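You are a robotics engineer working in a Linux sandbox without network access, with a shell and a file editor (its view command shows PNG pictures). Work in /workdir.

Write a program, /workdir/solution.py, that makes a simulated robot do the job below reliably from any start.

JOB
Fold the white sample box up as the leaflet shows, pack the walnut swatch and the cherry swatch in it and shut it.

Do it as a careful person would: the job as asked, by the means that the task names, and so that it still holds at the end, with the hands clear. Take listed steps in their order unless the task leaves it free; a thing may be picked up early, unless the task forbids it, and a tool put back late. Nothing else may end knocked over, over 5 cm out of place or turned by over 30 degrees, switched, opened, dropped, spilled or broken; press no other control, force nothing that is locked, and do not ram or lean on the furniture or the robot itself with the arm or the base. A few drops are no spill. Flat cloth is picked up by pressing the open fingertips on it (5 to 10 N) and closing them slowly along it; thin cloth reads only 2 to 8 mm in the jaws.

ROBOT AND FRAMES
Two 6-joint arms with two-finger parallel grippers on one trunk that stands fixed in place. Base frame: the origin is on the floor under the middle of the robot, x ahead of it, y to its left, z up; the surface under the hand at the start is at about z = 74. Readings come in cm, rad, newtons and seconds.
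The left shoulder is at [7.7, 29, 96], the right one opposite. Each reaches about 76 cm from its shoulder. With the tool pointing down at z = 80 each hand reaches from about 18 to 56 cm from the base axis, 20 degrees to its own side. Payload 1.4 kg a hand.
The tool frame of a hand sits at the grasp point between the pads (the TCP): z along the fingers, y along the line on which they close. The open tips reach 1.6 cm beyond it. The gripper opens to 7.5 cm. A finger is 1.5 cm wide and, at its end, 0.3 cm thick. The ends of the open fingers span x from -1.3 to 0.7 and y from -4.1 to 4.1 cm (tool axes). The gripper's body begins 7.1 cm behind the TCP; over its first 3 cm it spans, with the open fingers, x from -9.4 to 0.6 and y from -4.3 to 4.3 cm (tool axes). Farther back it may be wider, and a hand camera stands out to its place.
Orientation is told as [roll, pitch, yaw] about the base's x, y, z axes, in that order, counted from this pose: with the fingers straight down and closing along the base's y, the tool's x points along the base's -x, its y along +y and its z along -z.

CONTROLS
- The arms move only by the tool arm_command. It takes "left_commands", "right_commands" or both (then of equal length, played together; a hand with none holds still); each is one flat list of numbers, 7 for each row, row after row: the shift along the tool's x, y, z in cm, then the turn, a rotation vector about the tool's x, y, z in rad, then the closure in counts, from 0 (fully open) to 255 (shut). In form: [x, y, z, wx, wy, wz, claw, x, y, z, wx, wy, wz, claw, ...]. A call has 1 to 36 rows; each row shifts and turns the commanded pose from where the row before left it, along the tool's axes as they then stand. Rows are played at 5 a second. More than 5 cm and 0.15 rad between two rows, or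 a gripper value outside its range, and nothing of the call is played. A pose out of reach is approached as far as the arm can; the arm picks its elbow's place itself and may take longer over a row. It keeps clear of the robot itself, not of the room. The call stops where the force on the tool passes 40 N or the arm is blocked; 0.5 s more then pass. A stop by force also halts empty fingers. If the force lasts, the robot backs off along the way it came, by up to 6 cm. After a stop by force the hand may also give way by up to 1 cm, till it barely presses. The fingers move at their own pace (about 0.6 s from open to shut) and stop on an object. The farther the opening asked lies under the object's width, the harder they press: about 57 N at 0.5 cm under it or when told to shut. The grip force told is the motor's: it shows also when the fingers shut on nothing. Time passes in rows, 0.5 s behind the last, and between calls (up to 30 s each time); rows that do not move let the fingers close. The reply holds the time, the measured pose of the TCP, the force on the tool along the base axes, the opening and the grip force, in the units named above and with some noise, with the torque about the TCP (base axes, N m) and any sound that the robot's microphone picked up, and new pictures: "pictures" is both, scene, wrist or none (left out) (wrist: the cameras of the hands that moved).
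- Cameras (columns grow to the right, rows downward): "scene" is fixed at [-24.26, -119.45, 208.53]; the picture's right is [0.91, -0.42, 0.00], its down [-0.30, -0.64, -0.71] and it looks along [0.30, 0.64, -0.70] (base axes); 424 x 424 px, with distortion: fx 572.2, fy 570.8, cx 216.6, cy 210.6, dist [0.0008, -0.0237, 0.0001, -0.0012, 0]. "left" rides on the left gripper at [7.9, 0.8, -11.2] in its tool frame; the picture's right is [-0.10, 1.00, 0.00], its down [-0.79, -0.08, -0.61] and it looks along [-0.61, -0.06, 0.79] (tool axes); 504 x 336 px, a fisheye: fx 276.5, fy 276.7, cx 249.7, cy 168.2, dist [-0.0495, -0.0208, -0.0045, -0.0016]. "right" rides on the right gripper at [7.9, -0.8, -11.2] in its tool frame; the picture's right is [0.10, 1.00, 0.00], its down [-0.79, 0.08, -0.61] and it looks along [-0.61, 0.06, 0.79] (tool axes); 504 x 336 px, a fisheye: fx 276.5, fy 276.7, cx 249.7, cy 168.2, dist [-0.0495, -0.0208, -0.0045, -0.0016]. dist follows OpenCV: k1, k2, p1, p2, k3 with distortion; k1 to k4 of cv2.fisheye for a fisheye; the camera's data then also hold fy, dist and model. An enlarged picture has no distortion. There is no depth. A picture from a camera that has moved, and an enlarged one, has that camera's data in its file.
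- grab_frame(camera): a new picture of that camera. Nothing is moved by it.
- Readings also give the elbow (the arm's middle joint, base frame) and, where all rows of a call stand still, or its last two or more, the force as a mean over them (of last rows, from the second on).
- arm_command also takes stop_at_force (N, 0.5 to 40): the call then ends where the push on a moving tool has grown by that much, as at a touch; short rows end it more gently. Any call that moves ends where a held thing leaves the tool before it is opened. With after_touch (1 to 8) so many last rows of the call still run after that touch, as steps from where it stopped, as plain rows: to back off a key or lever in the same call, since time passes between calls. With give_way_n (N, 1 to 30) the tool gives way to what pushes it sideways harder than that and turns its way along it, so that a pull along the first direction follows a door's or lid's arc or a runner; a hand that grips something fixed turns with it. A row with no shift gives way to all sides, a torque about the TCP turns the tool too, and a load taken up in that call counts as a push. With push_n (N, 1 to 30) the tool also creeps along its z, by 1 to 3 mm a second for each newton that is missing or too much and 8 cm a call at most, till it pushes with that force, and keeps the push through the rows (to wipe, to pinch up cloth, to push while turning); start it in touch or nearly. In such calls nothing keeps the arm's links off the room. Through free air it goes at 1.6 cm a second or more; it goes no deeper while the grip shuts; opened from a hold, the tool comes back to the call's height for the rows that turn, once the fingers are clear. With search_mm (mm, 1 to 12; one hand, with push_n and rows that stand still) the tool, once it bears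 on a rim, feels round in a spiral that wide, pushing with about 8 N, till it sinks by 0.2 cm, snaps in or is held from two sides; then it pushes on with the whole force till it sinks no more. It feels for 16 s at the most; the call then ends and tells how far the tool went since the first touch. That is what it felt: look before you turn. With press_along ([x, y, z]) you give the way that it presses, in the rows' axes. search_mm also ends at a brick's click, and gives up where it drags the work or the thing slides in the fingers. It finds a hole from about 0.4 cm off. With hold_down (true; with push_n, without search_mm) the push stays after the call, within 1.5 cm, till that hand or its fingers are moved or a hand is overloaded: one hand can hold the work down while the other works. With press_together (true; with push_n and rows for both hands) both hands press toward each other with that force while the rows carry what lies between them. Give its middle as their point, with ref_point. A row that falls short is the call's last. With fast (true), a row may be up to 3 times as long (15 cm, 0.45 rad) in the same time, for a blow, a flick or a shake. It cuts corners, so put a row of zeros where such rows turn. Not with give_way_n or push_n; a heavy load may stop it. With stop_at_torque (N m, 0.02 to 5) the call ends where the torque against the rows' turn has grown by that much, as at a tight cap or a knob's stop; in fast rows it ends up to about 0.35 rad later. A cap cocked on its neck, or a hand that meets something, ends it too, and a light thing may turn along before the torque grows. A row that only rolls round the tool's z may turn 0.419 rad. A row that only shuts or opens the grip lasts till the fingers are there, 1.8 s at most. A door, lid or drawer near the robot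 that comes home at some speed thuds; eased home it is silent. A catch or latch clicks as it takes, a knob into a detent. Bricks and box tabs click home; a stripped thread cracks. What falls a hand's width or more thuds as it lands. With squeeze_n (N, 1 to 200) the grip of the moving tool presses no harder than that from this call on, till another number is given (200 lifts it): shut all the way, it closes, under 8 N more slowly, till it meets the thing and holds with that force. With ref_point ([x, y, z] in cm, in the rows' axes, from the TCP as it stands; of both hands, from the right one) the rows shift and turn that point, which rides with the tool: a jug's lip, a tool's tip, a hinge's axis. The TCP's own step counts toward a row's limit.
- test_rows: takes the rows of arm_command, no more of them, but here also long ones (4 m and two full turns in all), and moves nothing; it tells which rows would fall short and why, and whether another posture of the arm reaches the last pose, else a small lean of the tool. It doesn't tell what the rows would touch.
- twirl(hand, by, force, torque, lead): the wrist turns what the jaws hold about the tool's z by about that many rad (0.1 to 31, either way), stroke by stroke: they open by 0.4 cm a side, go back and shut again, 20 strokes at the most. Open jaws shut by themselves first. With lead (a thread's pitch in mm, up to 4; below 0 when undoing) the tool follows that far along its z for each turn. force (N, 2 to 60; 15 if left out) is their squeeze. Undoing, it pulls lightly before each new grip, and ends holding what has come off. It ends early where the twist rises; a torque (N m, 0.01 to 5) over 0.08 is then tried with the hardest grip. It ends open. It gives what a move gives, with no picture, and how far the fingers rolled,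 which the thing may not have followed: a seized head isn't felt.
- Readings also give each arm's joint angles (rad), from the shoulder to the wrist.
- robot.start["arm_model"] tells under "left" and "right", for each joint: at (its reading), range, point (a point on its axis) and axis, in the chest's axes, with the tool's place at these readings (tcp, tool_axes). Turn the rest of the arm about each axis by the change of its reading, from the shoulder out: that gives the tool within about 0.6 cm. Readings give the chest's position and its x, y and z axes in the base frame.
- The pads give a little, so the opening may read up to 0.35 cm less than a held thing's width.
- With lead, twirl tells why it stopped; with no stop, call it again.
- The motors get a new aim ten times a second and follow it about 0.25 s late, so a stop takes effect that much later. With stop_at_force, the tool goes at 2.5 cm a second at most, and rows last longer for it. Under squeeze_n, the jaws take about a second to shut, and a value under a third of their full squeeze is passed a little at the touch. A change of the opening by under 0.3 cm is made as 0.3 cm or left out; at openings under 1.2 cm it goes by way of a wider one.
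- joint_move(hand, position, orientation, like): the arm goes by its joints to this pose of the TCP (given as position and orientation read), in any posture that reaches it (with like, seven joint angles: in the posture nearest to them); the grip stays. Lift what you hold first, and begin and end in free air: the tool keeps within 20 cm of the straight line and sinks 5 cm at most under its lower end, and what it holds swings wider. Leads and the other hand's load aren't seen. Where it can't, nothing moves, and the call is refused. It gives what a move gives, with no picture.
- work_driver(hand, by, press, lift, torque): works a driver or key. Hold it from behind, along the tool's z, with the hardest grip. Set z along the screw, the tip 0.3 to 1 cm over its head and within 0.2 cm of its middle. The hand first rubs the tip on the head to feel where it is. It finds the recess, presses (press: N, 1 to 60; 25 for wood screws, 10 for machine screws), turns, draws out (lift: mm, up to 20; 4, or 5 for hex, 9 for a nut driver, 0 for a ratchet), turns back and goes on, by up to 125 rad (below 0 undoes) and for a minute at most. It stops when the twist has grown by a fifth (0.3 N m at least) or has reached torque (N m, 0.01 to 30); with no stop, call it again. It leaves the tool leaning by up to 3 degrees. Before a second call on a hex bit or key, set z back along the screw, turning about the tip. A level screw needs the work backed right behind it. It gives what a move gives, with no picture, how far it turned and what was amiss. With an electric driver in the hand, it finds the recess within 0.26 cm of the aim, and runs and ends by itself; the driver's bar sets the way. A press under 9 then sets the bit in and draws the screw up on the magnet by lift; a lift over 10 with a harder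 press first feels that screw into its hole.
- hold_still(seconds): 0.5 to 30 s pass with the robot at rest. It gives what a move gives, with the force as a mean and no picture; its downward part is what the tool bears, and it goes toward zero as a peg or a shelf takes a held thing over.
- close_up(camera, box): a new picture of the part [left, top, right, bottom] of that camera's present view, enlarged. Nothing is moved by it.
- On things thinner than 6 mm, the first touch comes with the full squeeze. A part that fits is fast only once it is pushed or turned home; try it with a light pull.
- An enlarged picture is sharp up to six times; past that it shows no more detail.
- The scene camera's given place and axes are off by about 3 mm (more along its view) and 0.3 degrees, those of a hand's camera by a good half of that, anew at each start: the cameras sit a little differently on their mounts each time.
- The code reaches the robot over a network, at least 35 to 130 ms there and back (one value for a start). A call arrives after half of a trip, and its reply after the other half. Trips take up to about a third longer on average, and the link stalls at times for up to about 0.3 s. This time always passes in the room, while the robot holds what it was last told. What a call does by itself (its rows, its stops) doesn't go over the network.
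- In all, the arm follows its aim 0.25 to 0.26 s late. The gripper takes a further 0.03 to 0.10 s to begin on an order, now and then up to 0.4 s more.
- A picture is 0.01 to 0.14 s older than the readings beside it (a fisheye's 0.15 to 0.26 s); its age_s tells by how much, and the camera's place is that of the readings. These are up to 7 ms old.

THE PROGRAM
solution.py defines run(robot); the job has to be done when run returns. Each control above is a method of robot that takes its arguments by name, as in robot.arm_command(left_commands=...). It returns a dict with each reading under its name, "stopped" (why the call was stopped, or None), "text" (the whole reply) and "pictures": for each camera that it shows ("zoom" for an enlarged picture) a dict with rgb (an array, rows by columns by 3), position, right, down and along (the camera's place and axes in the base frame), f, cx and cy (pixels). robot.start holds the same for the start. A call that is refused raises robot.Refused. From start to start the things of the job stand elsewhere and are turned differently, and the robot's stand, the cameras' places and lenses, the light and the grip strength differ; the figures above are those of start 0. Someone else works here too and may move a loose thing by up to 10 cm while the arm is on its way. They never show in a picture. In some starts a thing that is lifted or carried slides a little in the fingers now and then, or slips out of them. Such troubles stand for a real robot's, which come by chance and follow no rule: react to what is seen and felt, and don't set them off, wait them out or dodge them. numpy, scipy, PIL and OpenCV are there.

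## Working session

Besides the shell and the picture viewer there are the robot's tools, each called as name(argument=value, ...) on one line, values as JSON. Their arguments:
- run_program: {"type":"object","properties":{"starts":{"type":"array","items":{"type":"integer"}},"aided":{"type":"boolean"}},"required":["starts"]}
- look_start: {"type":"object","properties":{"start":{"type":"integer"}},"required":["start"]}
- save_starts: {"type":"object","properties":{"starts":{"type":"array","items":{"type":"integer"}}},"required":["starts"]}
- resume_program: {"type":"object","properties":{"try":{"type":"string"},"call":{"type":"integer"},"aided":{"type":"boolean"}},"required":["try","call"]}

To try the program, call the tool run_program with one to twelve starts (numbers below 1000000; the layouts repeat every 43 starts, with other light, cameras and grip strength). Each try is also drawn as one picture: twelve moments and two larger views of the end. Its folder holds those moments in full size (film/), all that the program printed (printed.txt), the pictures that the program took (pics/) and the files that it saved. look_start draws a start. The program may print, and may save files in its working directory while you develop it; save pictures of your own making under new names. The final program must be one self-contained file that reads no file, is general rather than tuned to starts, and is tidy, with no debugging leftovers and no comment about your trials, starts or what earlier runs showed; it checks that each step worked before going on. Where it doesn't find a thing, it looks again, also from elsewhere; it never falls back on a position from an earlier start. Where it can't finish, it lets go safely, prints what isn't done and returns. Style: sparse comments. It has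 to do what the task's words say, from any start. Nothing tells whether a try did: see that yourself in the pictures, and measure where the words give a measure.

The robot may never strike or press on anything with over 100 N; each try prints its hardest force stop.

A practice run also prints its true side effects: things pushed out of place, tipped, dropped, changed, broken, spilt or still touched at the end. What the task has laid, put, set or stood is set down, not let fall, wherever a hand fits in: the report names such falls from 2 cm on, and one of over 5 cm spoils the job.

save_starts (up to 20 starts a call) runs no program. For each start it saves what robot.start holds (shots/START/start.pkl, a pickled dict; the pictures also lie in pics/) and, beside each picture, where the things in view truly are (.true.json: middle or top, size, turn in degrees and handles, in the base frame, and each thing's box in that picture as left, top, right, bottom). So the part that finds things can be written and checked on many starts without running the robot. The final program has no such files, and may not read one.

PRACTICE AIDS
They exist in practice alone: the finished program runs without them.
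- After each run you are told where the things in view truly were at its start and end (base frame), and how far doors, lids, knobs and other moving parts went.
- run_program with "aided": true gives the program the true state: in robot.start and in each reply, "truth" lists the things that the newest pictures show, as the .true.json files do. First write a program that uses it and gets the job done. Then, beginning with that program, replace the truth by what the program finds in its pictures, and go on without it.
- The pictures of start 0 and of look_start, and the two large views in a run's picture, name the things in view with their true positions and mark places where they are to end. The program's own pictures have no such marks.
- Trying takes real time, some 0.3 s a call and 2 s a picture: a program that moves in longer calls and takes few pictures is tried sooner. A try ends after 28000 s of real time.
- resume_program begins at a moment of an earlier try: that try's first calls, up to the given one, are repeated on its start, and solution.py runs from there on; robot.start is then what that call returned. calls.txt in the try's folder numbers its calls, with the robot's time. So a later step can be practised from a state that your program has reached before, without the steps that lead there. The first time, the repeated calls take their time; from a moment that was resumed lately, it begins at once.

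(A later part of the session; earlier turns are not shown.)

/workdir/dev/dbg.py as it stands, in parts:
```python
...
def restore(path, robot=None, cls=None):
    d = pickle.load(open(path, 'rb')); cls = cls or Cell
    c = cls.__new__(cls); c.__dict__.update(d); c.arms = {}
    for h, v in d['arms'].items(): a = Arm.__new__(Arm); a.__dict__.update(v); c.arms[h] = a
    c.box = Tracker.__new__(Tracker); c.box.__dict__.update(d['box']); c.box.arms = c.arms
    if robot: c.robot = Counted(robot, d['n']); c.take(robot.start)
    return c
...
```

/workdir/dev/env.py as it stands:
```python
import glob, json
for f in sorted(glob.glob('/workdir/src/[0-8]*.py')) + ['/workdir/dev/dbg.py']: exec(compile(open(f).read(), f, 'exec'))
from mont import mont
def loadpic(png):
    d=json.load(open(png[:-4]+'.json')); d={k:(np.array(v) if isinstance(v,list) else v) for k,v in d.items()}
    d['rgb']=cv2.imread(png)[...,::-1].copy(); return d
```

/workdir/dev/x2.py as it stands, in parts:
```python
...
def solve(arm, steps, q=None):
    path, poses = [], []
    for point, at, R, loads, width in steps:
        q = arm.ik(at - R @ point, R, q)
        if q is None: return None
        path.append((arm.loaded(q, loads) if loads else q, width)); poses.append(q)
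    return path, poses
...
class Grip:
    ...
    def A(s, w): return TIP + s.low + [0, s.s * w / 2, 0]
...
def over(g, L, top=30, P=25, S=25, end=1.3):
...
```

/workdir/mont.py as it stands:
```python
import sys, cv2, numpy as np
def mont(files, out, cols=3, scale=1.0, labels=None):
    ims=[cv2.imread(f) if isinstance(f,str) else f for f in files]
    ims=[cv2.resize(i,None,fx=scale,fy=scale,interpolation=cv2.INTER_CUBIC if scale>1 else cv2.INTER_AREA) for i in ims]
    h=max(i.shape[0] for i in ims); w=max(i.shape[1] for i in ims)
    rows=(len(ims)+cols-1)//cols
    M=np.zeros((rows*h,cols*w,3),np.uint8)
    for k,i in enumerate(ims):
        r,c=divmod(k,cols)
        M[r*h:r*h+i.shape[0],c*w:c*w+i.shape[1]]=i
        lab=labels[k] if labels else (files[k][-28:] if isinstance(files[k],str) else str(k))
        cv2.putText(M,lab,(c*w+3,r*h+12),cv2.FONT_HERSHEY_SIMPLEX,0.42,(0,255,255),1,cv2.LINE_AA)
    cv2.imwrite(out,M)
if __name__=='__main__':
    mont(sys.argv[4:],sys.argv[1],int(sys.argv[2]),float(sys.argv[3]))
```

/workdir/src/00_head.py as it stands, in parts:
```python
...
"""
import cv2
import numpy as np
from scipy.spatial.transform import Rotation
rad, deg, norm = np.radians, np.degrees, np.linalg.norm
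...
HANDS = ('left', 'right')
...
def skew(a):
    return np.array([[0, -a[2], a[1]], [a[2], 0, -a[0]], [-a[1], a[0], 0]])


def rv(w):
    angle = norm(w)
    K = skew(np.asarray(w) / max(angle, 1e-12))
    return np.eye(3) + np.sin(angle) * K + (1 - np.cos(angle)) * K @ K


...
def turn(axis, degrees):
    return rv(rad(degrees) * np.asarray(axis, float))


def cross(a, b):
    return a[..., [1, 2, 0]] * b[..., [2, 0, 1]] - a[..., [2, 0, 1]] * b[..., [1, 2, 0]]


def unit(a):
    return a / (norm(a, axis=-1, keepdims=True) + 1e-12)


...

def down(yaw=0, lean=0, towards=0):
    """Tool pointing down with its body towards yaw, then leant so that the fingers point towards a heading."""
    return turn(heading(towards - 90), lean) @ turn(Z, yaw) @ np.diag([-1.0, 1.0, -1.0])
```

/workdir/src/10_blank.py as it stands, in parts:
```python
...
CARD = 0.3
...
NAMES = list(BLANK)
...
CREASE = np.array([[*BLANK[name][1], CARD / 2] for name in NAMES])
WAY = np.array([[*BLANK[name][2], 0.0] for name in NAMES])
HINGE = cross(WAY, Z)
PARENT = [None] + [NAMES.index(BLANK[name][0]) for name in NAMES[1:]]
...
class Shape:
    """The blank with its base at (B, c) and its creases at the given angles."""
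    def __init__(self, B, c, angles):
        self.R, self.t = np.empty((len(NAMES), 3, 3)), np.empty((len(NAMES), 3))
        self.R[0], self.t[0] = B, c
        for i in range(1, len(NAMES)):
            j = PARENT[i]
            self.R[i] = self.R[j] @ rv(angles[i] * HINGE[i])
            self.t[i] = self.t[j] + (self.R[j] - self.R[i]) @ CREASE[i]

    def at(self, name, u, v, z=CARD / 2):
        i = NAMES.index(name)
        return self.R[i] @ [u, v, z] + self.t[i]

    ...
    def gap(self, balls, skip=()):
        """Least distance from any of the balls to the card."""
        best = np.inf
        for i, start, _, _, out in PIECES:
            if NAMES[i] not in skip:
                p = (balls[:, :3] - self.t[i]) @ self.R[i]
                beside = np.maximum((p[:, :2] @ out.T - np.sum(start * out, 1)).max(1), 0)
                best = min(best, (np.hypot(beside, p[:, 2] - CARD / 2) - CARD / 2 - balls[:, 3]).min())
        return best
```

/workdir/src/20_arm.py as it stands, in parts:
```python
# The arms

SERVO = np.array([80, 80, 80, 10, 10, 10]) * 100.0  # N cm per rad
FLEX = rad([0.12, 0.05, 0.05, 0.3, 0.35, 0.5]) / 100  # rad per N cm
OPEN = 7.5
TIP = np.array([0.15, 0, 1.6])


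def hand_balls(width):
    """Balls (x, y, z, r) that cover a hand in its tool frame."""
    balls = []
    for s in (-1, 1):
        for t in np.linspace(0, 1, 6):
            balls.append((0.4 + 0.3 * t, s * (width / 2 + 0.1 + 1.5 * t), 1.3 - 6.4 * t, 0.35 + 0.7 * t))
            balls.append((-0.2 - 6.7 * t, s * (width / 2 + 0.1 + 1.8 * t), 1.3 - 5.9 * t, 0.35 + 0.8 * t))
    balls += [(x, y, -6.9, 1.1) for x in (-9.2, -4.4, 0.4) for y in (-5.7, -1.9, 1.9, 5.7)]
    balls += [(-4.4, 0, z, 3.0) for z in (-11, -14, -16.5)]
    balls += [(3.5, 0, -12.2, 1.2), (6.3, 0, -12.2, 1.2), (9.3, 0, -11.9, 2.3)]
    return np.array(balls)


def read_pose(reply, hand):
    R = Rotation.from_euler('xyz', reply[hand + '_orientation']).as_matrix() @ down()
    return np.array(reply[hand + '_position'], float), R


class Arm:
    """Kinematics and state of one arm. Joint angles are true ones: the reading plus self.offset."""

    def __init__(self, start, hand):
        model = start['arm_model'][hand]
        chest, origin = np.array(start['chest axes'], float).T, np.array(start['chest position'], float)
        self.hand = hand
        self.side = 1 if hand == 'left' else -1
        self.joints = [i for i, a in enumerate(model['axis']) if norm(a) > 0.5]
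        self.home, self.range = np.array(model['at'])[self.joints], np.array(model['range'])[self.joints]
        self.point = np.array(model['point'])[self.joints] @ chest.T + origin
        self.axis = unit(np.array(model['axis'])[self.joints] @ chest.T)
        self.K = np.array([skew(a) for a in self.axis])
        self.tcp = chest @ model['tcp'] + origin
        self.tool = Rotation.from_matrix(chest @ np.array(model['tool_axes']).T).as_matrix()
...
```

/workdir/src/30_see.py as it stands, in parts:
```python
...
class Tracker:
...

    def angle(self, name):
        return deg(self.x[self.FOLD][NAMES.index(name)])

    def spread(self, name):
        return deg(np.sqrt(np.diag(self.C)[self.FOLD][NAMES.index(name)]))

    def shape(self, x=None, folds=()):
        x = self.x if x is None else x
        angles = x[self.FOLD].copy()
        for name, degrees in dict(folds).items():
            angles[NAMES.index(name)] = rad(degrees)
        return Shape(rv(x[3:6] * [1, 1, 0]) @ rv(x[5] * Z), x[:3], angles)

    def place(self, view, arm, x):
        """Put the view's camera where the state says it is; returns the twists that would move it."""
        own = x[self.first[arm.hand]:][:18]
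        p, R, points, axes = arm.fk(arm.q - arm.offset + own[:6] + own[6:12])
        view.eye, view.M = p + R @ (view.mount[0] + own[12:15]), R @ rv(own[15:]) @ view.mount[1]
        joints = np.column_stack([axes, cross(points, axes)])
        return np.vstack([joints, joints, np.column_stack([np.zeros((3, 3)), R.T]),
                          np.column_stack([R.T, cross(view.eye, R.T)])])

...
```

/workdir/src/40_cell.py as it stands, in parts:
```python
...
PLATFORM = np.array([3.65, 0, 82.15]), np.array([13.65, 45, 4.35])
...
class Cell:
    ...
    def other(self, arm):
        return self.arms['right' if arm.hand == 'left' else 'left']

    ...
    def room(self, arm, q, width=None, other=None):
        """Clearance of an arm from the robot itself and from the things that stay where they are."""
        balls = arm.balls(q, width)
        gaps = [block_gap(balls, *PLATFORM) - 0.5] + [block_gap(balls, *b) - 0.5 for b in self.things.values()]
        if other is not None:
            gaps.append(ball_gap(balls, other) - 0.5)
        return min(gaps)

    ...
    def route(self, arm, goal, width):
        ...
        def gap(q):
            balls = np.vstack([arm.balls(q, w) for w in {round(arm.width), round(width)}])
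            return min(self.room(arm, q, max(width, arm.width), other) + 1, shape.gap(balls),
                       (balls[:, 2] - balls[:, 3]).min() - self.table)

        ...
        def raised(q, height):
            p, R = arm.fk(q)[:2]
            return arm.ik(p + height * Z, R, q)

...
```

```bash
cd /workdir && mkdir -p old && cp -r src old/src_v1 && cp dev/dbg.py old/ && python3 - <<'E'
import re
s=open('src/20_arm.py').read()
head='''# The arms

SERVO = np.array([80, 80, 80, 10, 10, 10]) * 100.0  # N cm per rad
FLEX = rad([0.12, 0.05, 0.05, 0.3, 0.35, 0.5]) / 100  # rad per N cm
OPEN = 7.5
TIP = np.array([0.15, 0, 1.6])
WRIST = np.array([-4.4, 0, -16.62])
FINGER_BALLS = 24


def hand_balls():
    """Balls (x, y, z, r) that cover the shut hand in its tool frame, and the finger that each moves with."""
    balls = []
    for s in (-1, 1):
        for t in np.linspace(0, 1, 6):
            balls.append((0.4 + 0.3 * t, s * (0.1 + 1.5 * t), 1.3 - 6.4 * t, 0.35 + 0.7 * t, s))
            balls.append((-0.2 - 6.7 * t, s * (0.1 + 1.8 * t), 1.3 - 5.9 * t, 0.35 + 0.8 * t, s))
    balls += [(x, y, -6.9, 1.1, 0) for x in (-9.2, -4.4, 0.4) for y in (-5.7, -1.9, 1.9, 5.7)]
    balls += [(-4.4, 0, z, 3.0, 0) for z in (-11, -14, -16.5)]
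    balls += [(3.5, 0, -12.2, 1.2, 0), (6.3, 0, -12.2, 1.2, 0), (9.3, 0, -11.9, 2.3, 0)]
    return np.array(balls)


HAND = hand_balls()
ARM_RADII = np.r_[HAND[:, 3], [3.8] * 3, [4.3] * 7, 4.5]


def read_pose(reply, hand):
    R = Rotation.from_euler('xyz', reply[hand + '_orientation']).as_matrix() @ down()
    return np.array(reply[hand + '_position'], float), R


class Arm:
    """Kinematics and state of one arm. Joint angles are true ones: the reading plus self.offset."""

    def __init__(self, start, hand):
        model = start['arm_model'][hand]
        chest, origin = np.array(start['chest axes'], float).T, np.array(start['chest position'], float)
        self.hand = hand
        self.side = 1 if hand == 'left' else -1
        self.joints = [i for i, a in enumerate(model['axis']) if norm(a) > 0.5]
        self.home, self.range = np.array(model['at'])[self.joints], np.array(model['range'])[self.joints]
        self.point = np.array(model['point'])[self.joints] @ chest.T + origin
        self.axis = unit(np.array(model['axis'])[self.joints] @ chest.T)
        self.K = np.array([skew(a) for a in self.axis])
        self.tcp = chest @ model['tcp'] + origin
        self.tool = Rotation.from_matrix(chest @ np.array(model['tool_axes']).T).as_matrix()
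        p, R, points, _ = self.fk(np.array([0, 0, 0, 0, np.pi / 2, 0]))
        self.links = np.diff(np.vstack([points[:4], p + R @ WRIST]) @ [1j, 0, 1])
        self.offset, self.claw = np.zeros(6), 0
        self.read(start)
        self.aim, self.aim_pose = self.reading, read_pose(start, hand)

    def read(self, reply):
        self.reading = np.array(reply[self.hand + '_joint angles'])[self.joints]
        self.width = reply[self.hand + '_gripper_width']
        self.force = np.array(reply[self.hand + '_wrist_force'])

    @property
    def q(self):
        return self.reading + self.offset - (self.aim - self.reading) * SERVO * FLEX

    def fk(self, q):
        """TCP, tool axes, and a point and the direction of each joint's axis."""
        d = (q - self.home)[..., None, None]
        steps = np.eye(3) + np.sin(d) * self.K + (1 - np.cos(d)) * (self.K @ self.K)
        R, t = np.eye(3), np.zeros(3)
        points, axes = np.empty(q.shape + (3,)), np.empty(q.shape + (3,))
        for i in range(6):
            points[..., i, :], axes[..., i, :] = R @ self.point[i] + t, R @ self.axis[i]
            R = R @ steps[..., i, :, :]
            t = points[..., i, :] - R @ self.point[i]
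        return R @ self.tcp + t, R @ self.tool, points, axes

    def where(self, point=TIP):
        p, R = self.fk(self.q)[:2]
        return p + R @ point

    def ik(self, p, R):
        """Joint angles for a pose, elbow up; beyond its reach the elbow comes out past its limit."""
        shoulder, upper, lower, last = self.links
        wrist = p + R @ WRIST - self.point[0]
        radial = unit(wrist * [1, 1, 0])
        lateral = cross(Z, radial)
        axis = unit(cross(R[..., 2], lateral))
        pitch = (np.arctan2(dot(axis, radial), axis[..., 2]) + np.pi / 2) % (2 * np.pi)
        span = wrist[..., 2] + 1j * dot(wrist, radial) - shoulder - last * np.exp(1j * pitch)
        cosine = (abs(span) ** 2 - abs(upper) ** 2 - abs(lower) ** 2) / (2 * abs(upper * lower))
        elbow = np.arccos(np.clip(cosine, -1, 1)) - np.angle(lower / upper) - np.maximum(cosine - 1, 0)
        lift = np.angle(span / (upper + lower * np.exp(1j * elbow)))
        return np.stack([-self.side * np.arctan2(wrist[..., 1], wrist[..., 0]), lift, elbow, pitch - lift - elbow,
                         np.arccos(np.clip(-self.side * dot(R[..., 2], lateral), -1, 1)),
                         self.side * np.arctan2(-dot(R[..., 1], axis), -dot(R[..., 0], axis))], -1)

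    def margin(self, q):
        """Distance in rad to the nearest joint limit."""
        return np.minimum(q - self.offset - self.range[:, 0], self.range[:, 1] - q + self.offset).min(-1)

    def loaded(self, q, at, force, torque=np.zeros(3)):
        """The angles to aim at, so that the arm stands at q while it exerts this load."""
        _, _, points, axes = self.fk(q)
        moment = cross(at[..., None, :] - points, force[..., None, :]) + torque[..., None, :]
        return q + dot(axes, moment) * (1 / SERVO + FLEX)

    def balls(self, q, width=None):
        p, R, points, axes = self.fk(q)
        width = np.asarray(self.width if width is None else width)
        hand = (HAND[:, :3] + np.multiply.outer(width / 2, np.outer(HAND[:, 4], V))) @ np.swapaxes(R, -1, -2)
        elbow, wrist, fifth, sixth = (points[..., i, :] for i in (2, 3, 4, 5))
        knee = elbow - 5.8 * cross(axes[..., 2, :], unit(wrist - elbow))
        motor = fifth + 3.1 * self.side * axes[..., 4, :]
        links = [*np.linspace(wrist, motor, 3), *np.linspace(knee, wrist, 7), elbow]
        middles = np.concatenate([hand + p[..., None, :], np.stack(links, -2)], -2)
        return np.concatenate([middles, np.broadcast_to(ARM_RADII[:, None], middles.shape[:-1] + (1,))], -1)


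def ball_gap(A, B):
    """Least gap between the balls A (..., n, 4) and the balls B (m, 4)."""
    squares = dot(A[..., :3], A[..., :3])[..., None] + dot(B[:, :3], B[:, :3]) - 2 * A[..., :3] @ B[:, :3].T
    return ((np.sqrt(np.abs(squares)) - B[:, 3]).min(-1) - A[..., 3]).min(-1)


def block_gap(balls, middle, half, R=np.eye(3)):
    outside = np.abs((balls[..., :3] - middle) @ R) - half
    return (norm(np.maximum(outside, 0), axis=-1) + np.minimum(outside.max(-1), 0) - balls[..., 3]).min(-1)


'''
open('src/20_arm.py','w').write(head.replace("elbow, wrist, fifth, sixth = (points[..., i, :] for i in (2, 3, 4, 5))","elbow, wrist, fifth = (points[..., i, :] for i in (2, 3, 4))"))
s=open('src/00_head.py').read()
s=s.replace('''def unit(a):''','''def dot(a, b):
    return np.sum(a * b, -1)


def unit(a):''').replace("import cv2\n","from collections import namedtuple\nfrom itertools import product\n\nimport cv2\n")
open('src/00_head.py','w').write(s)
s=open('src/10_blank.py').read()
s=s.replace('''                p = (balls[:, :3] - self.t[i]) @ self.R[i]
                beside = np.maximum((p[:, :2] @ out.T - np.sum(start * out, 1)).max(1), 0)
                best = min(best, (np.hypot(beside, p[:, 2] - CARD / 2) - CARD / 2 - balls[:, 3]).min())''','''                p = (balls[..., :3] - self.t[i]) @ self.R[i]
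                beside = np.maximum((p[..., :2] @ out.T - dot(start, out)).max(-1), 0)
                best = np.minimum(best, (np.hypot(beside, p[..., 2] - CARD / 2) - CARD / 2 - balls[..., 3]).min(-1))''')
open('src/10_blank.py','w').write(s)
E
python3 - <<'E'
exec(open('dev/env.py').read())
G={}; exec(open('old/src_v1/00_head.py').read()+open('old/src_v1/20_arm.py').read(),G)
rng=np.random.default_rng(0); worst=0
for s in range(40):
  st0=pickle.load(open(f'shots/{s}/start.pkl','rb'))
  for h in HANDS:
    a=Arm(st0,h); q=rng.uniform(a.range[:,0]*0.9+0.1*a.range[:,1],a.range[:,1]*0.9+0.1*a.range[:,0],(200,6)); q[:,0]*=0.5; q[:,1]=rng.uniform(-0.3,1.2,200); q[:,2]=rng.uniform(0.3,2,200)
    p,R,_,_=a.fk(q); ok=((p+R@WRIST-a.point[0])[:,:2]*np.stack([np.cos(q[:,0]),-a.side*np.sin(q[:,0])],1)).sum(1)>8
    q2=a.ik(p,R); p2,R2,_,_=a.fk(q2)
    e=(norm(p2-p,axis=1)[ok].max(), np.abs(q2-q)[ok].max())
    if s<3: print(s,h,e, np.abs(a.balls(q[0],5.)[:52]-G['Arm'](st0,h).balls(q[0],5.)[:52]).max())
    worst=max(worst,e[0])
print(worst)
t=time.time(); q=a.ik(p,R); b=a.balls(q,np.full(200,3.)); print(time.time()-t,b.shape)
E
```

```text
0 left (np.float64(0.020104045674923125), np.float64(6.283881856615544)) 0.0024649139822692234
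0 right (np.float64(0.014300702129530751), np.float64(6.2833986631055145)) 0.0007281644607211035
1 left (np.float64(0.01817618414802795), np.float64(6.283658467138219)) 0.004349940826756438
1 right (np.float64(0.015747767794192808), np.float64(6.283255001575423)) 0.0021726272213591358
2 left (np.float64(0.020849811055927564), np.float64(6.2833761249002915)) 0.0027209961100540525
2 right (np.float64(0.02051102179254362), np.float64(6.283989817882796)) 0.0015919515779465598
0.04935596729420515
0.0014276504516601562 (200, 53, 4)
```

```bash
cd /workdir && python3 - <<'E'
s=open('src/20_arm.py').read()
s=s.replace('''HAND = hand_balls()
ARM_RADII = np.r_[HAND[:, 3], [3.8] * 3, [4.3] * 7, 4.5]
''','''HAND = hand_balls()
FINGERS = HAND[:, 4] != 0
ZERO = np.zeros(3)


class Step(namedtuple('Step', 'at R point width force torque', defaults=(TIP, OPEN, ZERO, ZERO))):
    """A point of the tool at a place, with the load that the hand exerts there; may hold arrays of them."""

    @property
    def tcp(self):
        return self.at - dot(self.R, self.point[..., None, :])

    def raised(self, height):
        return Step(self.at + height * Z, self.R, self.point, self.width)

    def moved(self, R, t):
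        return Step(self.at @ R.T + t, R @ self.R, self.point, self.width, self.force @ R.T, self.torque @ R.T)


def with_radii(middles, radii):
    return np.concatenate([middles, np.broadcast_to(np.reshape(radii, (-1, 1)), middles.shape[:-1] + (1,))], -1)


def hand_at(p, R, width):
    local = HAND[:, :3] + np.multiply.outer(np.divide(width, 2), np.outer(HAND[:, 4], V))
    return with_radii(local @ np.swapaxes(R, -1, -2) + p[..., None, :], HAND[:, 3])
''').replace("FINGER_BALLS = 24\n","")
a=s.index("    def loaded(self"); b=s.index("def ball_gap")
s=s[:a]+'''    def solve(self, step):
        """Joint angles for a step, and those to aim at, so that the soft joints exert its load there."""
        q = self.ik(step.tcp, step.R)
        _, _, points, axes = self.fk(q)
        moment = cross(step.at[..., None, :] - points, step.force[..., None, :]) + step.torque[..., None, :]
        return q, q + dot(axes, moment) * (1 / SERVO + FLEX)

    def balls(self, q, width=None):
        p, R, points, axes = self.fk(q)
        elbow, wrist, fifth = (points[..., i, :] for i in (2, 3, 4))
        knee = elbow - 5.8 * cross(axes[..., 2, :], unit(wrist - elbow))
        motor = fifth + 3.1 * self.side * axes[..., 4, :]
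        links = np.stack([*np.linspace(wrist, motor, 3), *np.linspace(knee, wrist, 7), elbow], -2)
        return np.concatenate([hand_at(p, R, self.width if width is None else width),
                               with_radii(links, [3.8] * 3 + [4.3] * 7 + [4.5])], -2)


'''+s[b:]
s=s.replace("        self.offset, self.claw = np.zeros(6), 0\n","        self.range[2, 0] = 0.3 - np.angle(self.links[2] / self.links[1])\n        self.offset, self.claw = np.zeros(6), 0\n")
s=s.replace("beyond its reach the elbow comes out past its limit","a pose out of reach gives a straight elbow").replace(" - np.maximum(cosine - 1, 0)\n","\n")
open('src/20_arm.py','w').write(s)
s=open('src/00_head.py').read()
s=s.replace('''def down(yaw''','''def bearing(a):
    return deg(np.arctan2(a[1], a[0]))


def down(yaw''')
open('src/00_head.py','w').write(s)
s=open('src/40_cell.py').read()
s=s.replace("return arm.ik(p + height * Z, R, q)","return arm.ik(p + height * Z, R)")
s=s.replace('''        gaps = [block_gap(balls, *PLATFORM) - 0.5] + [block_gap(balls, *b) - 0.5 for b in self.things.values()]
        if other is not None:
            gaps.append(ball_gap(balls, other) - 0.5)
        return min(gaps)''','''        gaps = [block_gap(balls, *block) for block in (PLATFORM, *self.things.values())]
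        return np.min(gaps + ([] if other is None else [ball_gap(balls, other)]), 0) - 0.5''')
open('src/40_cell.py','w').write(s)
open('src/50_plan.py','w').write('''# Planning

AMPLE = 1.5


def stacked(strokes):
    return Step(*(np.array([[step[i] for step in stroke] for stroke in strokes], float) for i in range(6)))


def card_room(steps, shapes, touched):
    """Clearance of the hand from the table and from the raised panels; its fingers may meet the touched ones."""
    balls = hand_at(steps.tcp, steps.R, steps.width)
    table = shapes[0].t[0, 2]
    room = (balls[..., 2] - balls[..., 3] - table)[..., HAND[:, 2] < -2].min((1, 2)) * 2
    for k, shape in enumerate(shapes):
        flat = [name for i, name in enumerate(NAMES) if shape.R[i, 2, 2] > 0.99 and abs(shape.t[i, 2] - table) < 2]
        here = balls[:, k % balls.shape[1]]
        room = np.minimum(room, np.minimum(shape.gap(here[:, ~FINGERS], flat),
                                           shape.gap(here[:, FINGERS], flat + list(touched)) + 0.5))
    return room


def holds(shape, spots, press):
    """Ways for a hand to press on the card with both fingertips."""
    for (name, u, v), yaw, pitch in product(spots, range(0, 360, 30), (-40, -28, -14, 0, 14, 28)):
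        yaw = yaw + bearing(shape.R[0, :, 0])
        yield Step(shape.at(name, u, v, CARD), down(yaw, pitch, yaw), TIP - 0.55 * np.sign(pitch) * U, OPEN, -press * Z)


class Task:
    """The ways of doing one stroke. stroke(shape, *option) gives its steps and the creases' angles at each."""

    def __init__(self, shape, stroke, options, touched=(), spots=(), press=25, liking=lambda *option: 0):
        self.stroke, self.options = stroke, list(options)
        strokes = [stroke(shape, *option) for option in self.options]
        shapes = [shape.folded(folds) for _, folds in strokes[0]]
        self.steps = stacked([[step for step, _ in s] for s in strokes])
        self.room = card_room(self.steps, shapes, touched)
        self.liking = np.array([liking(*option) for option in self.options])
        self.holds = None
        if spots:
            steps = stacked([[hold] for hold in holds(shape, spots, press)])
            room = card_room(steps, shapes, ())
            self.holds, self.hold_room = Step(*(a[room > 0.3] for a in steps)), room[room > 0.3]


Plan = namedtuple('Plan', 'merit arm option hold')


class Planner(Cell):

    def rate(self, arm, steps, room):
        """Merit of each stroke for this arm, and its balls as they stand and as they are commanded."""
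        q, aim = arm.solve(steps)
        merit = np.minimum(room, 10 * np.minimum(arm.margin(q), arm.margin(aim)).min(1) - 0.3)
        good = np.flatnonzero(merit > 0)
        q, aim, width = q[good], aim[good], steps.width[good]
        (p, R), (to, To) = arm.fk(q)[:2], arm.fk(aim)[:2]
        twist = np.arccos(np.minimum((np.sum(R * To, (2, 3)) - 1) / 2, 1))
        strain = np.maximum(norm(to - p, axis=2) / 11.5, twist / 0.35)
        balls = np.stack([arm.balls(q, width), arm.balls(aim, width)])
        room = [8 * (1 - strain), block_gap(balls, *PLATFORM).min(0) - 0.5]
        room += [block_gap(balls[0], *block) - 0.5 for block in self.things.values()]
        return good, np.minimum(np.min(room, (0, 2), initial=AMPLE), merit[good]), balls

    def plan(self, task, R=np.eye(3), t=ZERO, hands=HANDS):
        """The best way to do a task, were the box first moved by (R, t)."""
        best, score = Plan(-1, None, None, None), -np.inf
        for arm in (self.arms[hand] for hand in hands):
            good, merit, balls = self.rate(arm, task.steps.moved(R, t), task.room)
            if task.holds and merit.max(initial=0) > 0:
                ways, firm, bodies = self.rate(self.other(arm), task.holds.moved(R, t), task.hold_room)
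            for i in np.argsort(-merit - task.liking[good])[:16]:
                value, hold = merit[i], None
                if value <= 0 or value + task.liking[good[i]] <= score:
                    continue
                if task.holds:
                    if not len(ways):
                        break
                    gaps = [ball_gap(b[:, 0], a[i, ::2].reshape(-1, 4)) - 0.8 for a, b in zip(balls, bodies)]
                    both = np.minimum(firm, np.min(gaps, 0))
                    j = np.argmax(both - 0.5 * task.holds.R[ways, 0, 2, 2] + 0.01 * np.minimum(gaps[0], 6))
                    value, hold = min(value, both[j]), Step(*(a[ways[j], 0] for a in task.holds))
                if value > 0 and value + task.liking[good[i]] > score:
                    best, score = Plan(value, arm, task.options[good[i]], hold), value + task.liking[good[i]]
        return best


''')
s=open('src/10_blank.py').read()
s=s.replace('''        self.R[0], self.t[0] = B, c
''','''        self.R[0], self.t[0], self.angles = B, c, angles
''').replace('''    def at(self, name''','''    def angle(self, name):
        return deg(self.angles[NAMES.index(name)])

    def folded(self, folds):
        angles = [rad(folds[name]) if name in folds else a for name, a in zip(NAMES, self.angles)]
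        return Shape(self.R[0], self.t[0], angles)

    def at(self, name''')
open('src/10_blank.py','w').write(s)
s=open('src/30_see.py').read()
a=s.index("    def shape(self"); b=s.index("    def place(")
s=s[:a]+'''    def shape(self, x=None):
        x = self.x.copy() if x is None else x
        return Shape(rv(x[3:6] * [1, 1, 0]) @ rv(x[5] * Z), x[:3], x[self.FOLD])

'''+s[b:]
open('src/30_see.py','w').write(s)
open('src/60_strokes.py','w').write('''# Strokes: each gives a list of (step, creases' angles there)

MOMENT = 17.0  # N cm that it takes to bend a long crease
WALL = 4.72


class Across:
    """A hand set across a crease of the base, its inner finger towards the base."""
    INNER, OUTER = -1, 1

    def __init__(self, shape, name, along, body, pitch):
        i = NAMES.index(name)
        R, t = shape.R[PARENT[i]], shape.t[PARENT[i]]
        self.origin = R @ (CREASE[i] + along * np.abs(HINGE[i])) + t
        self.out, self.axis, self.up = R @ WAY[i], R @ HINGE[i], R[:, 2]
        yaw = bearing(self.axis * body)
        self.R = down(yaw, pitch, yaw)
        self.spread = np.sign(self.out @ self.R[:, 1]) * V / 2
        self.tip = TIP - 0.55 * np.sign(pitch) * U

    def ray(self, degrees):
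        return np.cos(rad(degrees)) * self.out + np.sin(rad(degrees)) * self.up

    def on(self, r, degrees, off=CARD / 2):
        """A point on the outer face of the flap."""
        return self.origin + r * self.ray(degrees) + off * self.ray(degrees - 90)

    def step(self, finger, at, width, roll=0, force=ZERO, torque=ZERO):
        return Step(at, turn(self.axis, roll) @ self.R, self.tip + finger * width * self.spread, width, force, torque)


def nip(shape, name, along, body, pitch):
    """One finger pins the crease while the other grips the flat flap's edge, and the hand rolls."""
    hand = Across(shape, name, along, body, pitch)
    at, width = hand.on(-0.6, 0, -CARD), WALL + 1.5
    steps = [hand.step(hand.INNER, at + height * Z, width, -2.5) for height in (2.5, 0.7, 0)]
    steps.append(hand.step(hand.INNER, at, width, -2.5, -26 * Z, -4 * width * hand.axis))
    for roll in (6, 14, 22, 30, 37):
        steps.append(hand.step(hand.INNER, at, WALL + 0.4, roll, -22 * Z, MOMENT * hand.axis))
    steps += [hand.step(hand.INNER, at, 6.5, 30, -8 * Z), hand.step(hand.INNER, at + 0.5 * Z, OPEN, 15),
              hand.step(hand.INNER, at + 4 * Z, OPEN, 0)]
    return [(step, {}) for step in steps]


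def sweep(shape, name, along, body, pitch, lean):
    """The outer finger's pad carries a slightly raised flap up and over."""
    hand, first, width = Across(shape, name, along, body, pitch), shape.angle(name), 5.0
    depth = np.clip(WALL * np.sin(rad(first)) - 0.2, 0.6, 1.4)

    def carrying(degrees, load, away=0.0):
        if degrees < 90 - lean:
            at, r = hand.on(WALL, degrees) - depth * hand.ray(90 - lean), WALL
        else:
            at, r = hand.on(WALL - 1.3, degrees), WALL - 1.3
        grip = np.interp(degrees, [25, 65], [4, 0]) * (load > 0)
        force = load * MOMENT / r * hand.ray(degrees + 90) - grip * hand.ray(degrees)
        return hand.step(hand.OUTER, at + away * hand.out, width, -lean, force), {name: degrees}

    before, after = carrying(first, 0, 1.2), carrying(65, 0, 0.6)
    steps = [(before[0].raised(2.5), before[1]), before, carrying(first, 0, -0.2), carrying(first, 0.2)]
    steps += [carrying(first + f * (141 - first), min(1, 0.4 + 3 * f)) for f in np.linspace(0, 1, 10)[1:]]
    return steps + [carrying(105, 0.3), after, (after[0].raised(4), after[1])]


def tuck_ear(shape, name, body, pitch):
    """The inner finger sweeps an ear round to its side wall, and the jaws pinch the two together."""
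    side, end = NAMES[PARENT[NAMES.index(name)]], WAY[NAMES.index(name), 1]
    hand = Across(shape, side, 7.82 * end, body, pitch)
    way = shape.axes('base') @ V * end
    slant = 3.4 / np.tan(rad(min(shape.angle(side), 90)))

    def finger(inside, beyond, degrees, width=OPEN, push=0):
        at = hand.origin + 2.5 * Z - inside * hand.out + beyond * way
        force = -push * (np.cos(rad(degrees)) * hand.out + np.sin(rad(degrees)) * way)
        return hand.step(hand.INNER, at, width, 0, force), {name: degrees}

    before, after = finger(-slant - 2.3, 3.3, 0), finger(3.0, -3.3, 90)
    return [(before[0].raised(4.5), before[1]), before, finger(-slant, 3.3, 15, push=1), finger(1.5, 3.0, 45, push=2),
            finger(2.8, 1.3, 80, push=2), finger(3.0, -1.0, 115, push=2), finger(2.4, -2.8, 145, push=1.5),
            finger(1.4, -3.0, 160, 3.8), finger(0.5, -3.0, 175, 0.8), finger(2.0, -3.0, 140, 5.5),
            after, (after[0].raised(4.5), after[1])]


''')
s=open('dev/dbg.py').read()
s=s.replace("a.__dict__.update(v); c.arms[h] = a","a.__dict__.update(Arm(pickle.load(open('/workdir/shots/11/start.pkl', 'rb')), h).__dict__ if 'links' not in v else {}); a.__dict__.update({k: x for k, x in v.items() if k != 'range' or 'links' in v}); c.arms[h] = a")
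open('dev/dbg.py','w').write(s)
E
cat > dev/tasks.py <<'E'
def t_nip(S, name):
    return Task(S, lambda s, *o: nip(s, name, *o), product((-5.5, -3, 0, 3, 5.5), (1, -1), (-28, -14, 0, 14, 28)), [name], liking=lambda a, b, p: -abs(p) / 40 - abs(a) / 50)
def t_sweep(S, name):
    s = 1 if 'far' in name else -1
    return Task(S, lambda sh, *o: sweep(sh, name, *o), product((-6, -3, 0, 3, 6), (1, -1), (-28, -14, 0, 14, 28), (0, 12)), [name],
                [('base', s * u, v) for u in (-5, -1.5) for v in (-6, -3, 0, 3, 6)], liking=lambda a, b, p, l: -abs(p) / 60 + l / 40)
def t_ear(S, name):
    e = 1 if 'back' in name else -1
    return Task(S, lambda sh, *o: tuck_ear(sh, name, *o), product((1, -1), (-28, -14, 0, 14, 28)), [name, name.split()[0] + ' side'],
                [('base', u, -e * v) for u in (-4, 0, 4) for v in (2, 6, 10)], 18, liking=lambda b, p: -abs(p) / 40)
E
cat > dev/maps.py <<'E'
exec(open('dev/env.py').read()); exec(open('dev/tasks.py').read())
class R0: start=pickle.load(open('shots/11/start.pkl','rb'))
c=Planner(R0); S0=Shape(np.eye(3),74*Z,np.zeros(len(NAMES)))
def maps(tasks, yaws=(-30,0,30), xs=range(44,27,-2), ys=range(24,-21,-4)):
    print('y from',ys[0],'to',ys[-1],'step',ys[1]-ys[0],'| yaws',yaws)
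    for nm,task in tasks.items():
        t=time.time(); print(nm)
        for x in xs:
            print(x,' | '.join(''.join((lambda p: '.' if p.merit<=0 else (p.arm.hand[0] if p.merit<0.8 else p.arm.hand[0].upper()))(c.plan(task,turn(Z,w),np.array([x,y,0.]))) for y in ys) for w in yaws))
        print('  %.0f ms a plan'%(1000*(time.time()-t)/len(xs)/len(ys)/len(yaws)))
E
python3 - <<'E'
exec(open('dev/maps.py').read())
t=time.time()
up=S0.folded({'near side':75,'far side':75})
T={'nip far':t_nip(S0,'far side'),'nip near':t_nip(S0,'near side'),'sweep far':t_sweep(S0.folded({'far side':15}),'far side'),'sweep near':t_sweep(S0.folded({'far side':75,'near side':15}),'near side')}
print(time.time()-t)
maps(T)
E
```

```text
0.8211288452148438
y from 24 to -20 step -4 | yaws (-30, 0, 30)
nip far
44 .......rrrr. | ............ | l.llll......
42 ......rRRRRR | ............ | LLLLLLl.....
40 l....rRRRRRR | ............ | LLLLLLLl....
38 ll...RRRRRRR | llll.....rrr | LLLLLLLL...r
36 ll..RRRRRRRR | lllll...rrrr | LLLLLLLLL..r
34 Ll.rRRRRRRRR | lLLLLL.RRRRR | LLLLLLLLLl.r
32 Ll.RRRRRRRRR | LLLLLLrRRRRR | LLLLLLLLLL.r
30 LlrRRRRRRRRR | LLLLLLRRRRRR | LLLLLLLLLLlr
28 LlRRRRRRRRRR | LLLLLLLRRRRR | LLLLLLLLLLLr
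  13 ms a plan
nip near
44 LLLllRRRRRRR | LLLLLLRRRRRR | LLLLLLLLrrRR
42 LLLLlRRRRRRR | LLLLLLrRRRRR | LLLLLLLLrRRR
40 LLLLLRRRRRRR | LLLLLllrRRRR | LLLLLLLLRRRR
38 LLLLLRRRRRRR | ............ | LLLLLLLLRRRR
36 LlLLLLrRRRRR | ............ | LLLLLLlRRRRr
34 lllLLLlrRRRR | ............ | lLLLLlrRRRrr
32 llll....rRRR | ............ | lLLLl....rrr
30 ............ | ............ | ............
28 ............ | ............ | ............
  14 ms a plan
sweep far
44 .rrRRRRRRr.. | ...lllrrrr.. | ...lLLLLLLll
42 .rRRRRRRRr.. | ...lllRrrr.. | ...LLLLLLLLl
40 rRRRRRRRRRr. | ..lllRLLrrr. | ..lLLLLLLLLL
38 rRRRRRRRRrr. | ..lLlRLLrRr. | ..llLLLLLLLL
36 RRRRRRRRRRRr | .llLLRLLRRrr | .lLLLLLLLLLL
34 RRRRRRRRRRRr | .llRRRLLLLrr | .lLLLLLLLLLL
32 RRRRRRRRRRrr | .rrRRRLLLLll | ..lLLLLLLLLL
30 RRRRRRRRRRRr | .rrRRrrlLLll | ..LLLLLLLLLL
28 RRRRRRRRRRrr | rrrr.....lll | lllLLLLLLLLL
  805 ms a plan
sweep near
44 rrrrllLLLLLL | RRRRRRRRLLLL | rRRRRRRrrlll
42 rrrrlLLLLLLL | RRRRRRRRLLLL | RRRRRRRRrlll
40 ...lLLLLLLLL | rrrrr...llll | RRRRRRRRRr..
38 ..llLLLLLLll | rrrllrllrrll | rrrRRRRRRrr.
36 ..lLLLLLLLll | ............ | rrrRRRRRRRr.
34 ..llllllllll | ............ | rrrrrrrrrrr.
32 .lllllllllll | ............ | rrrrrrrrrrrr
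30 .lllllllllll | ............ | .rrrrrrrrrrr
28 ............ | ............ | ............
  453 ms a plan
```

```bash
cd /workdir && python3 - <<'E'
s=open('src/50_plan.py').read()
s=s.replace('''                    gaps = [ball_gap(b[:, 0], a[i, ::2].reshape(-1, 4)) - 0.8 for a, b in zip(balls, bodies)]
                    both = np.minimum(firm, np.min(gaps, 0))
                    j = np.argmax(both - 0.5 * task.holds.R[ways, 0, 2, 2] + 0.01 * np.minimum(gaps[0], 6))
''','''                    both = np.minimum(firm, apart(balls[:, i], bodies[:, :, 0], firm))
                    j = np.argmax(both - 0.5 * task.holds.R[ways, 0, 2, 2])
''')
s=s.replace('''class Task:''','''def apart(worker, holders, firm):
    """Gap between a working arm and each holding one; a rough pass leaves the likeliest for a fine one."""
    rough = ball_gap(holders[0][:, OUTLINE], worker[0, 1::3][:, OUTLINE].reshape(-1, 4))
    near, gaps = np.argsort(-np.minimum(rough - 1.5, firm) - 0.01 * rough)[:20], np.full(len(rough), -1.0)
    gaps[near] = np.min([ball_gap(b[near], a[1::2].reshape(-1, 4)) for a, b in zip(worker, holders)], 0) - 0.8
    return gaps


class Task:''')
s=s.replace("AMPLE = 1.5\n","AMPLE = 1.5\nOUTLINE = [0, 12, 24, 27, 32, 35, 36, 38, 41, 42, 44, 49]\n")
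open('src/50_plan.py','w').write(s)
E
python3 - <<'E'
exec(open('dev/maps.py').read())
t=time.time()
up=S0.folded({'near side':75,'far side':75})
T={'sweep far':t_sweep(S0.folded({'far side':15}),'far side'),'sweep near':t_sweep(S0.folded({'far side':75,'near side':15}),'near side')}
for n in ('near front ear','far front ear','near back ear','far back ear'): T[n]=t_ear(up,n)
maps(T,yaws=(-20,20,40),xs=range(42,29,-4))
E
```

```text
y from 24 to -20 step -4 | yaws (-20, 20, 40)
sweep far
42 ..rRRRRRRr.. | ...lLLLLLLl. | ...lLLLLLLLL
38 .rRRRRRRRRr. | ..lLLLLLLLLl | ..lLLLLLLLLL
34 rRRRRRRRRRrr | .llLLLLLLLLL | ..LLLLLLLLLL
30 RRRRRRRRRRrr | .llLLLLLLLLL | .lLLLLLLLLLL
  146 ms a plan
sweep near
42 RRRrRLLLLLLL | RRRRRRRRLlLL | rRRRRRRRRr..
38 ..llLLLllllL | RRrrrrRRRrr. | RRRRRRRRRRr.
34 .lllllllll.. | ...rrrrrrrrr | rRRRrrrrrrrr
30 ............ | ............ | rrrrrrrrrrrr
  150 ms a plan
near front ear
42 ............ | RRRRRRRRRRRR | rRRRRRRRRRRR
38 ............ | RRRRRRRRRRRR | RRRRRRRRRRRR
34 ............ | ............ | RRRRRRRRRRRR
30 ............ | ............ | RRRRRRRRRRRR
  17 ms a plan
far front ear
42 ..RRRRRRRRRR | ............ | ...L........
38 .RRRRRRRRRRR | ..lll.....RR | ..LLLLL...Rr
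34 RRRRRRRRRRRR | ..LLLLl.RRRR | .lLLllLLLRRR
30 RRRRRRRRRRRR | .l.lRRRRRRRR | ........RRRR
  17 ms a plan
near back ear
42 LLLLLLLLLLLL | ............ | ......r.....
38 LLLLLLLLLLLL | ............ | ............
34 ............ | ............ | ............
30 ............ | ............ | ............
  10 ms a plan
far back ear
42 ............ | lLLLLLLLLLL. | ..LLLLLLLLLL
38 LLL.....rrr. | LLLLLLLLLLLL | .LLLLLLLLLLL
34 LLLLL.rRRRR. | LLLLLLLLLLLL | LLLLLLLLLLLL
30 LLLLLLLLLr.r | LLLLLLLLLLLL | LLLLLLLLLLLL
  16 ms a plan
```

```bash
cd /workdir && python3 - <<'E'
s=open('src/60_strokes.py').read()
a=s.index("    before, after = finger(-slant"); 
s=s[:a]+'''    before, after = finger(-slant - 1.9, 3.3, 0, 0), finger(2.8, -3.3, 90, 5.5)
    return [(before[0].raised(4), before[1]), before, finger(-slant + 0.3, 3.3, 15, 1.5, 1), finger(1.5, 3.0, 45, 4.5, 2),
            finger(2.8, 1.3, 80, 6.2, 2), finger(3.0, -1.0, 115, 6.5, 2), finger(2.4, -2.8, 145, 6, 1.5),
            finger(1.4, -3.0, 160, 3.8), finger(0.5, -3.0, 175, 0.8), finger(2.0, -3.0, 140, 4.8),
            after, (after[0].raised(4.5), after[1])]


'''
s=s.replace("degrees, width=OPEN, push=0)","degrees, width, push=0)")
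open('src/60_strokes.py','w').write(s)
E
sed -i 's/product((1, -1), (-28, -14, 0, 14, 28)), \[name, name/product((1, -1), (-35, -24, -12, 0, 12, 24)), [name, name/' dev/tasks.py
python3 - <<'E'
exec(open('dev/maps.py').read())
t=time.time()
up=S0.folded({'near side':75,'far side':75})
T={}
for n in ('near front ear','far front ear','near back ear','far back ear'): T[n]=t_ear(up,n)
maps(T,yaws=(-30,-15,0,15,30),xs=range(44,29,-3),ys=range(20,-21,-5))
E
```

```text
y from 20 to -20 step -5 | yaws (-30, -15, 0, 15, 30)
near front ear
44 rrRRRRRR. | RRRRRRRRR | RRRRRRRRR | RRRRRRRRR | RRRRRRRRR
41 ...rrrr.. | rRRRRRRRR | RRRRRRRRR | RRRRRRRRR | RRRRRRRRR
38 ......... | ......... | RRRRRRRRR | RRRRRRRRR | RRRRRRRRR
35 ......... | ......... | ......... | rrrRRRRRR | RRRRRRRRR
32 ......... | ......... | ......... | ......... | RRRRRRRRR
  23 ms a plan
far front ear
44 .RRRRRRR. | ..rRRRRRR | ...rRRRRR | ........r | ........r
41 rRRRRRRRR | ..RRRRRRR | ...RRRRRR | ......rRR | ..L....RR
38 RRRRRRRRR | .RRRRRRRR | .lRRRRRRR | .lLrRRRRR | .LLL..RRR
35 RRRRRRRRR | RRRRRRRRR | .RRRRRRRR | .LRRRRRRR | lLLLLRRRR
32 RRRRRRRRR | RRRRRRRRR | .RRRRRRRR | .LRRRRRRR | LLLLRRRRR
  20 ms a plan
near back ear
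44 LLLLLLLLL | LLLLLLLLL | LLLLLLLLL | LLLLLLLLL | .LLLLLLll
41 LLLLLLLLL | LLLLLLLLL | LLLLLLLLL | LLLLLLLLl | ..llll...
38 LLLLLLLLL | LLLLLLLLL | LLLLLLLLL | ......... | .........
35 LLLLLLLLL | LLLLLLlll | ......... | ......... | .........
32 LLLLLLLLL | ......... | ......... | ......... | .........
  16 ms a plan
far back ear
44 l........ | l........ | LLLLLl... | LLLLLLl.. | .LLLLLLL.
41 LL....R.. | LLl...... | LLLLLL... | LLLLLLL.. | LLLLLLLLl
38 LLL..RRR. | LLLLLlRr. | LLLLLLLr. | LLLLLLLL. | LLLLLLLLL
35 LLLLRRRRr | LLLLLLLR. | LLLLLLLL. | LLLLLLLLL | LLLLLLLLL
32 LLLLLRRRR | LLLLLLLR. | LLLLLLLL. | LLLLLLLLL | LLLLLLLLL
  18 ms a plan
```

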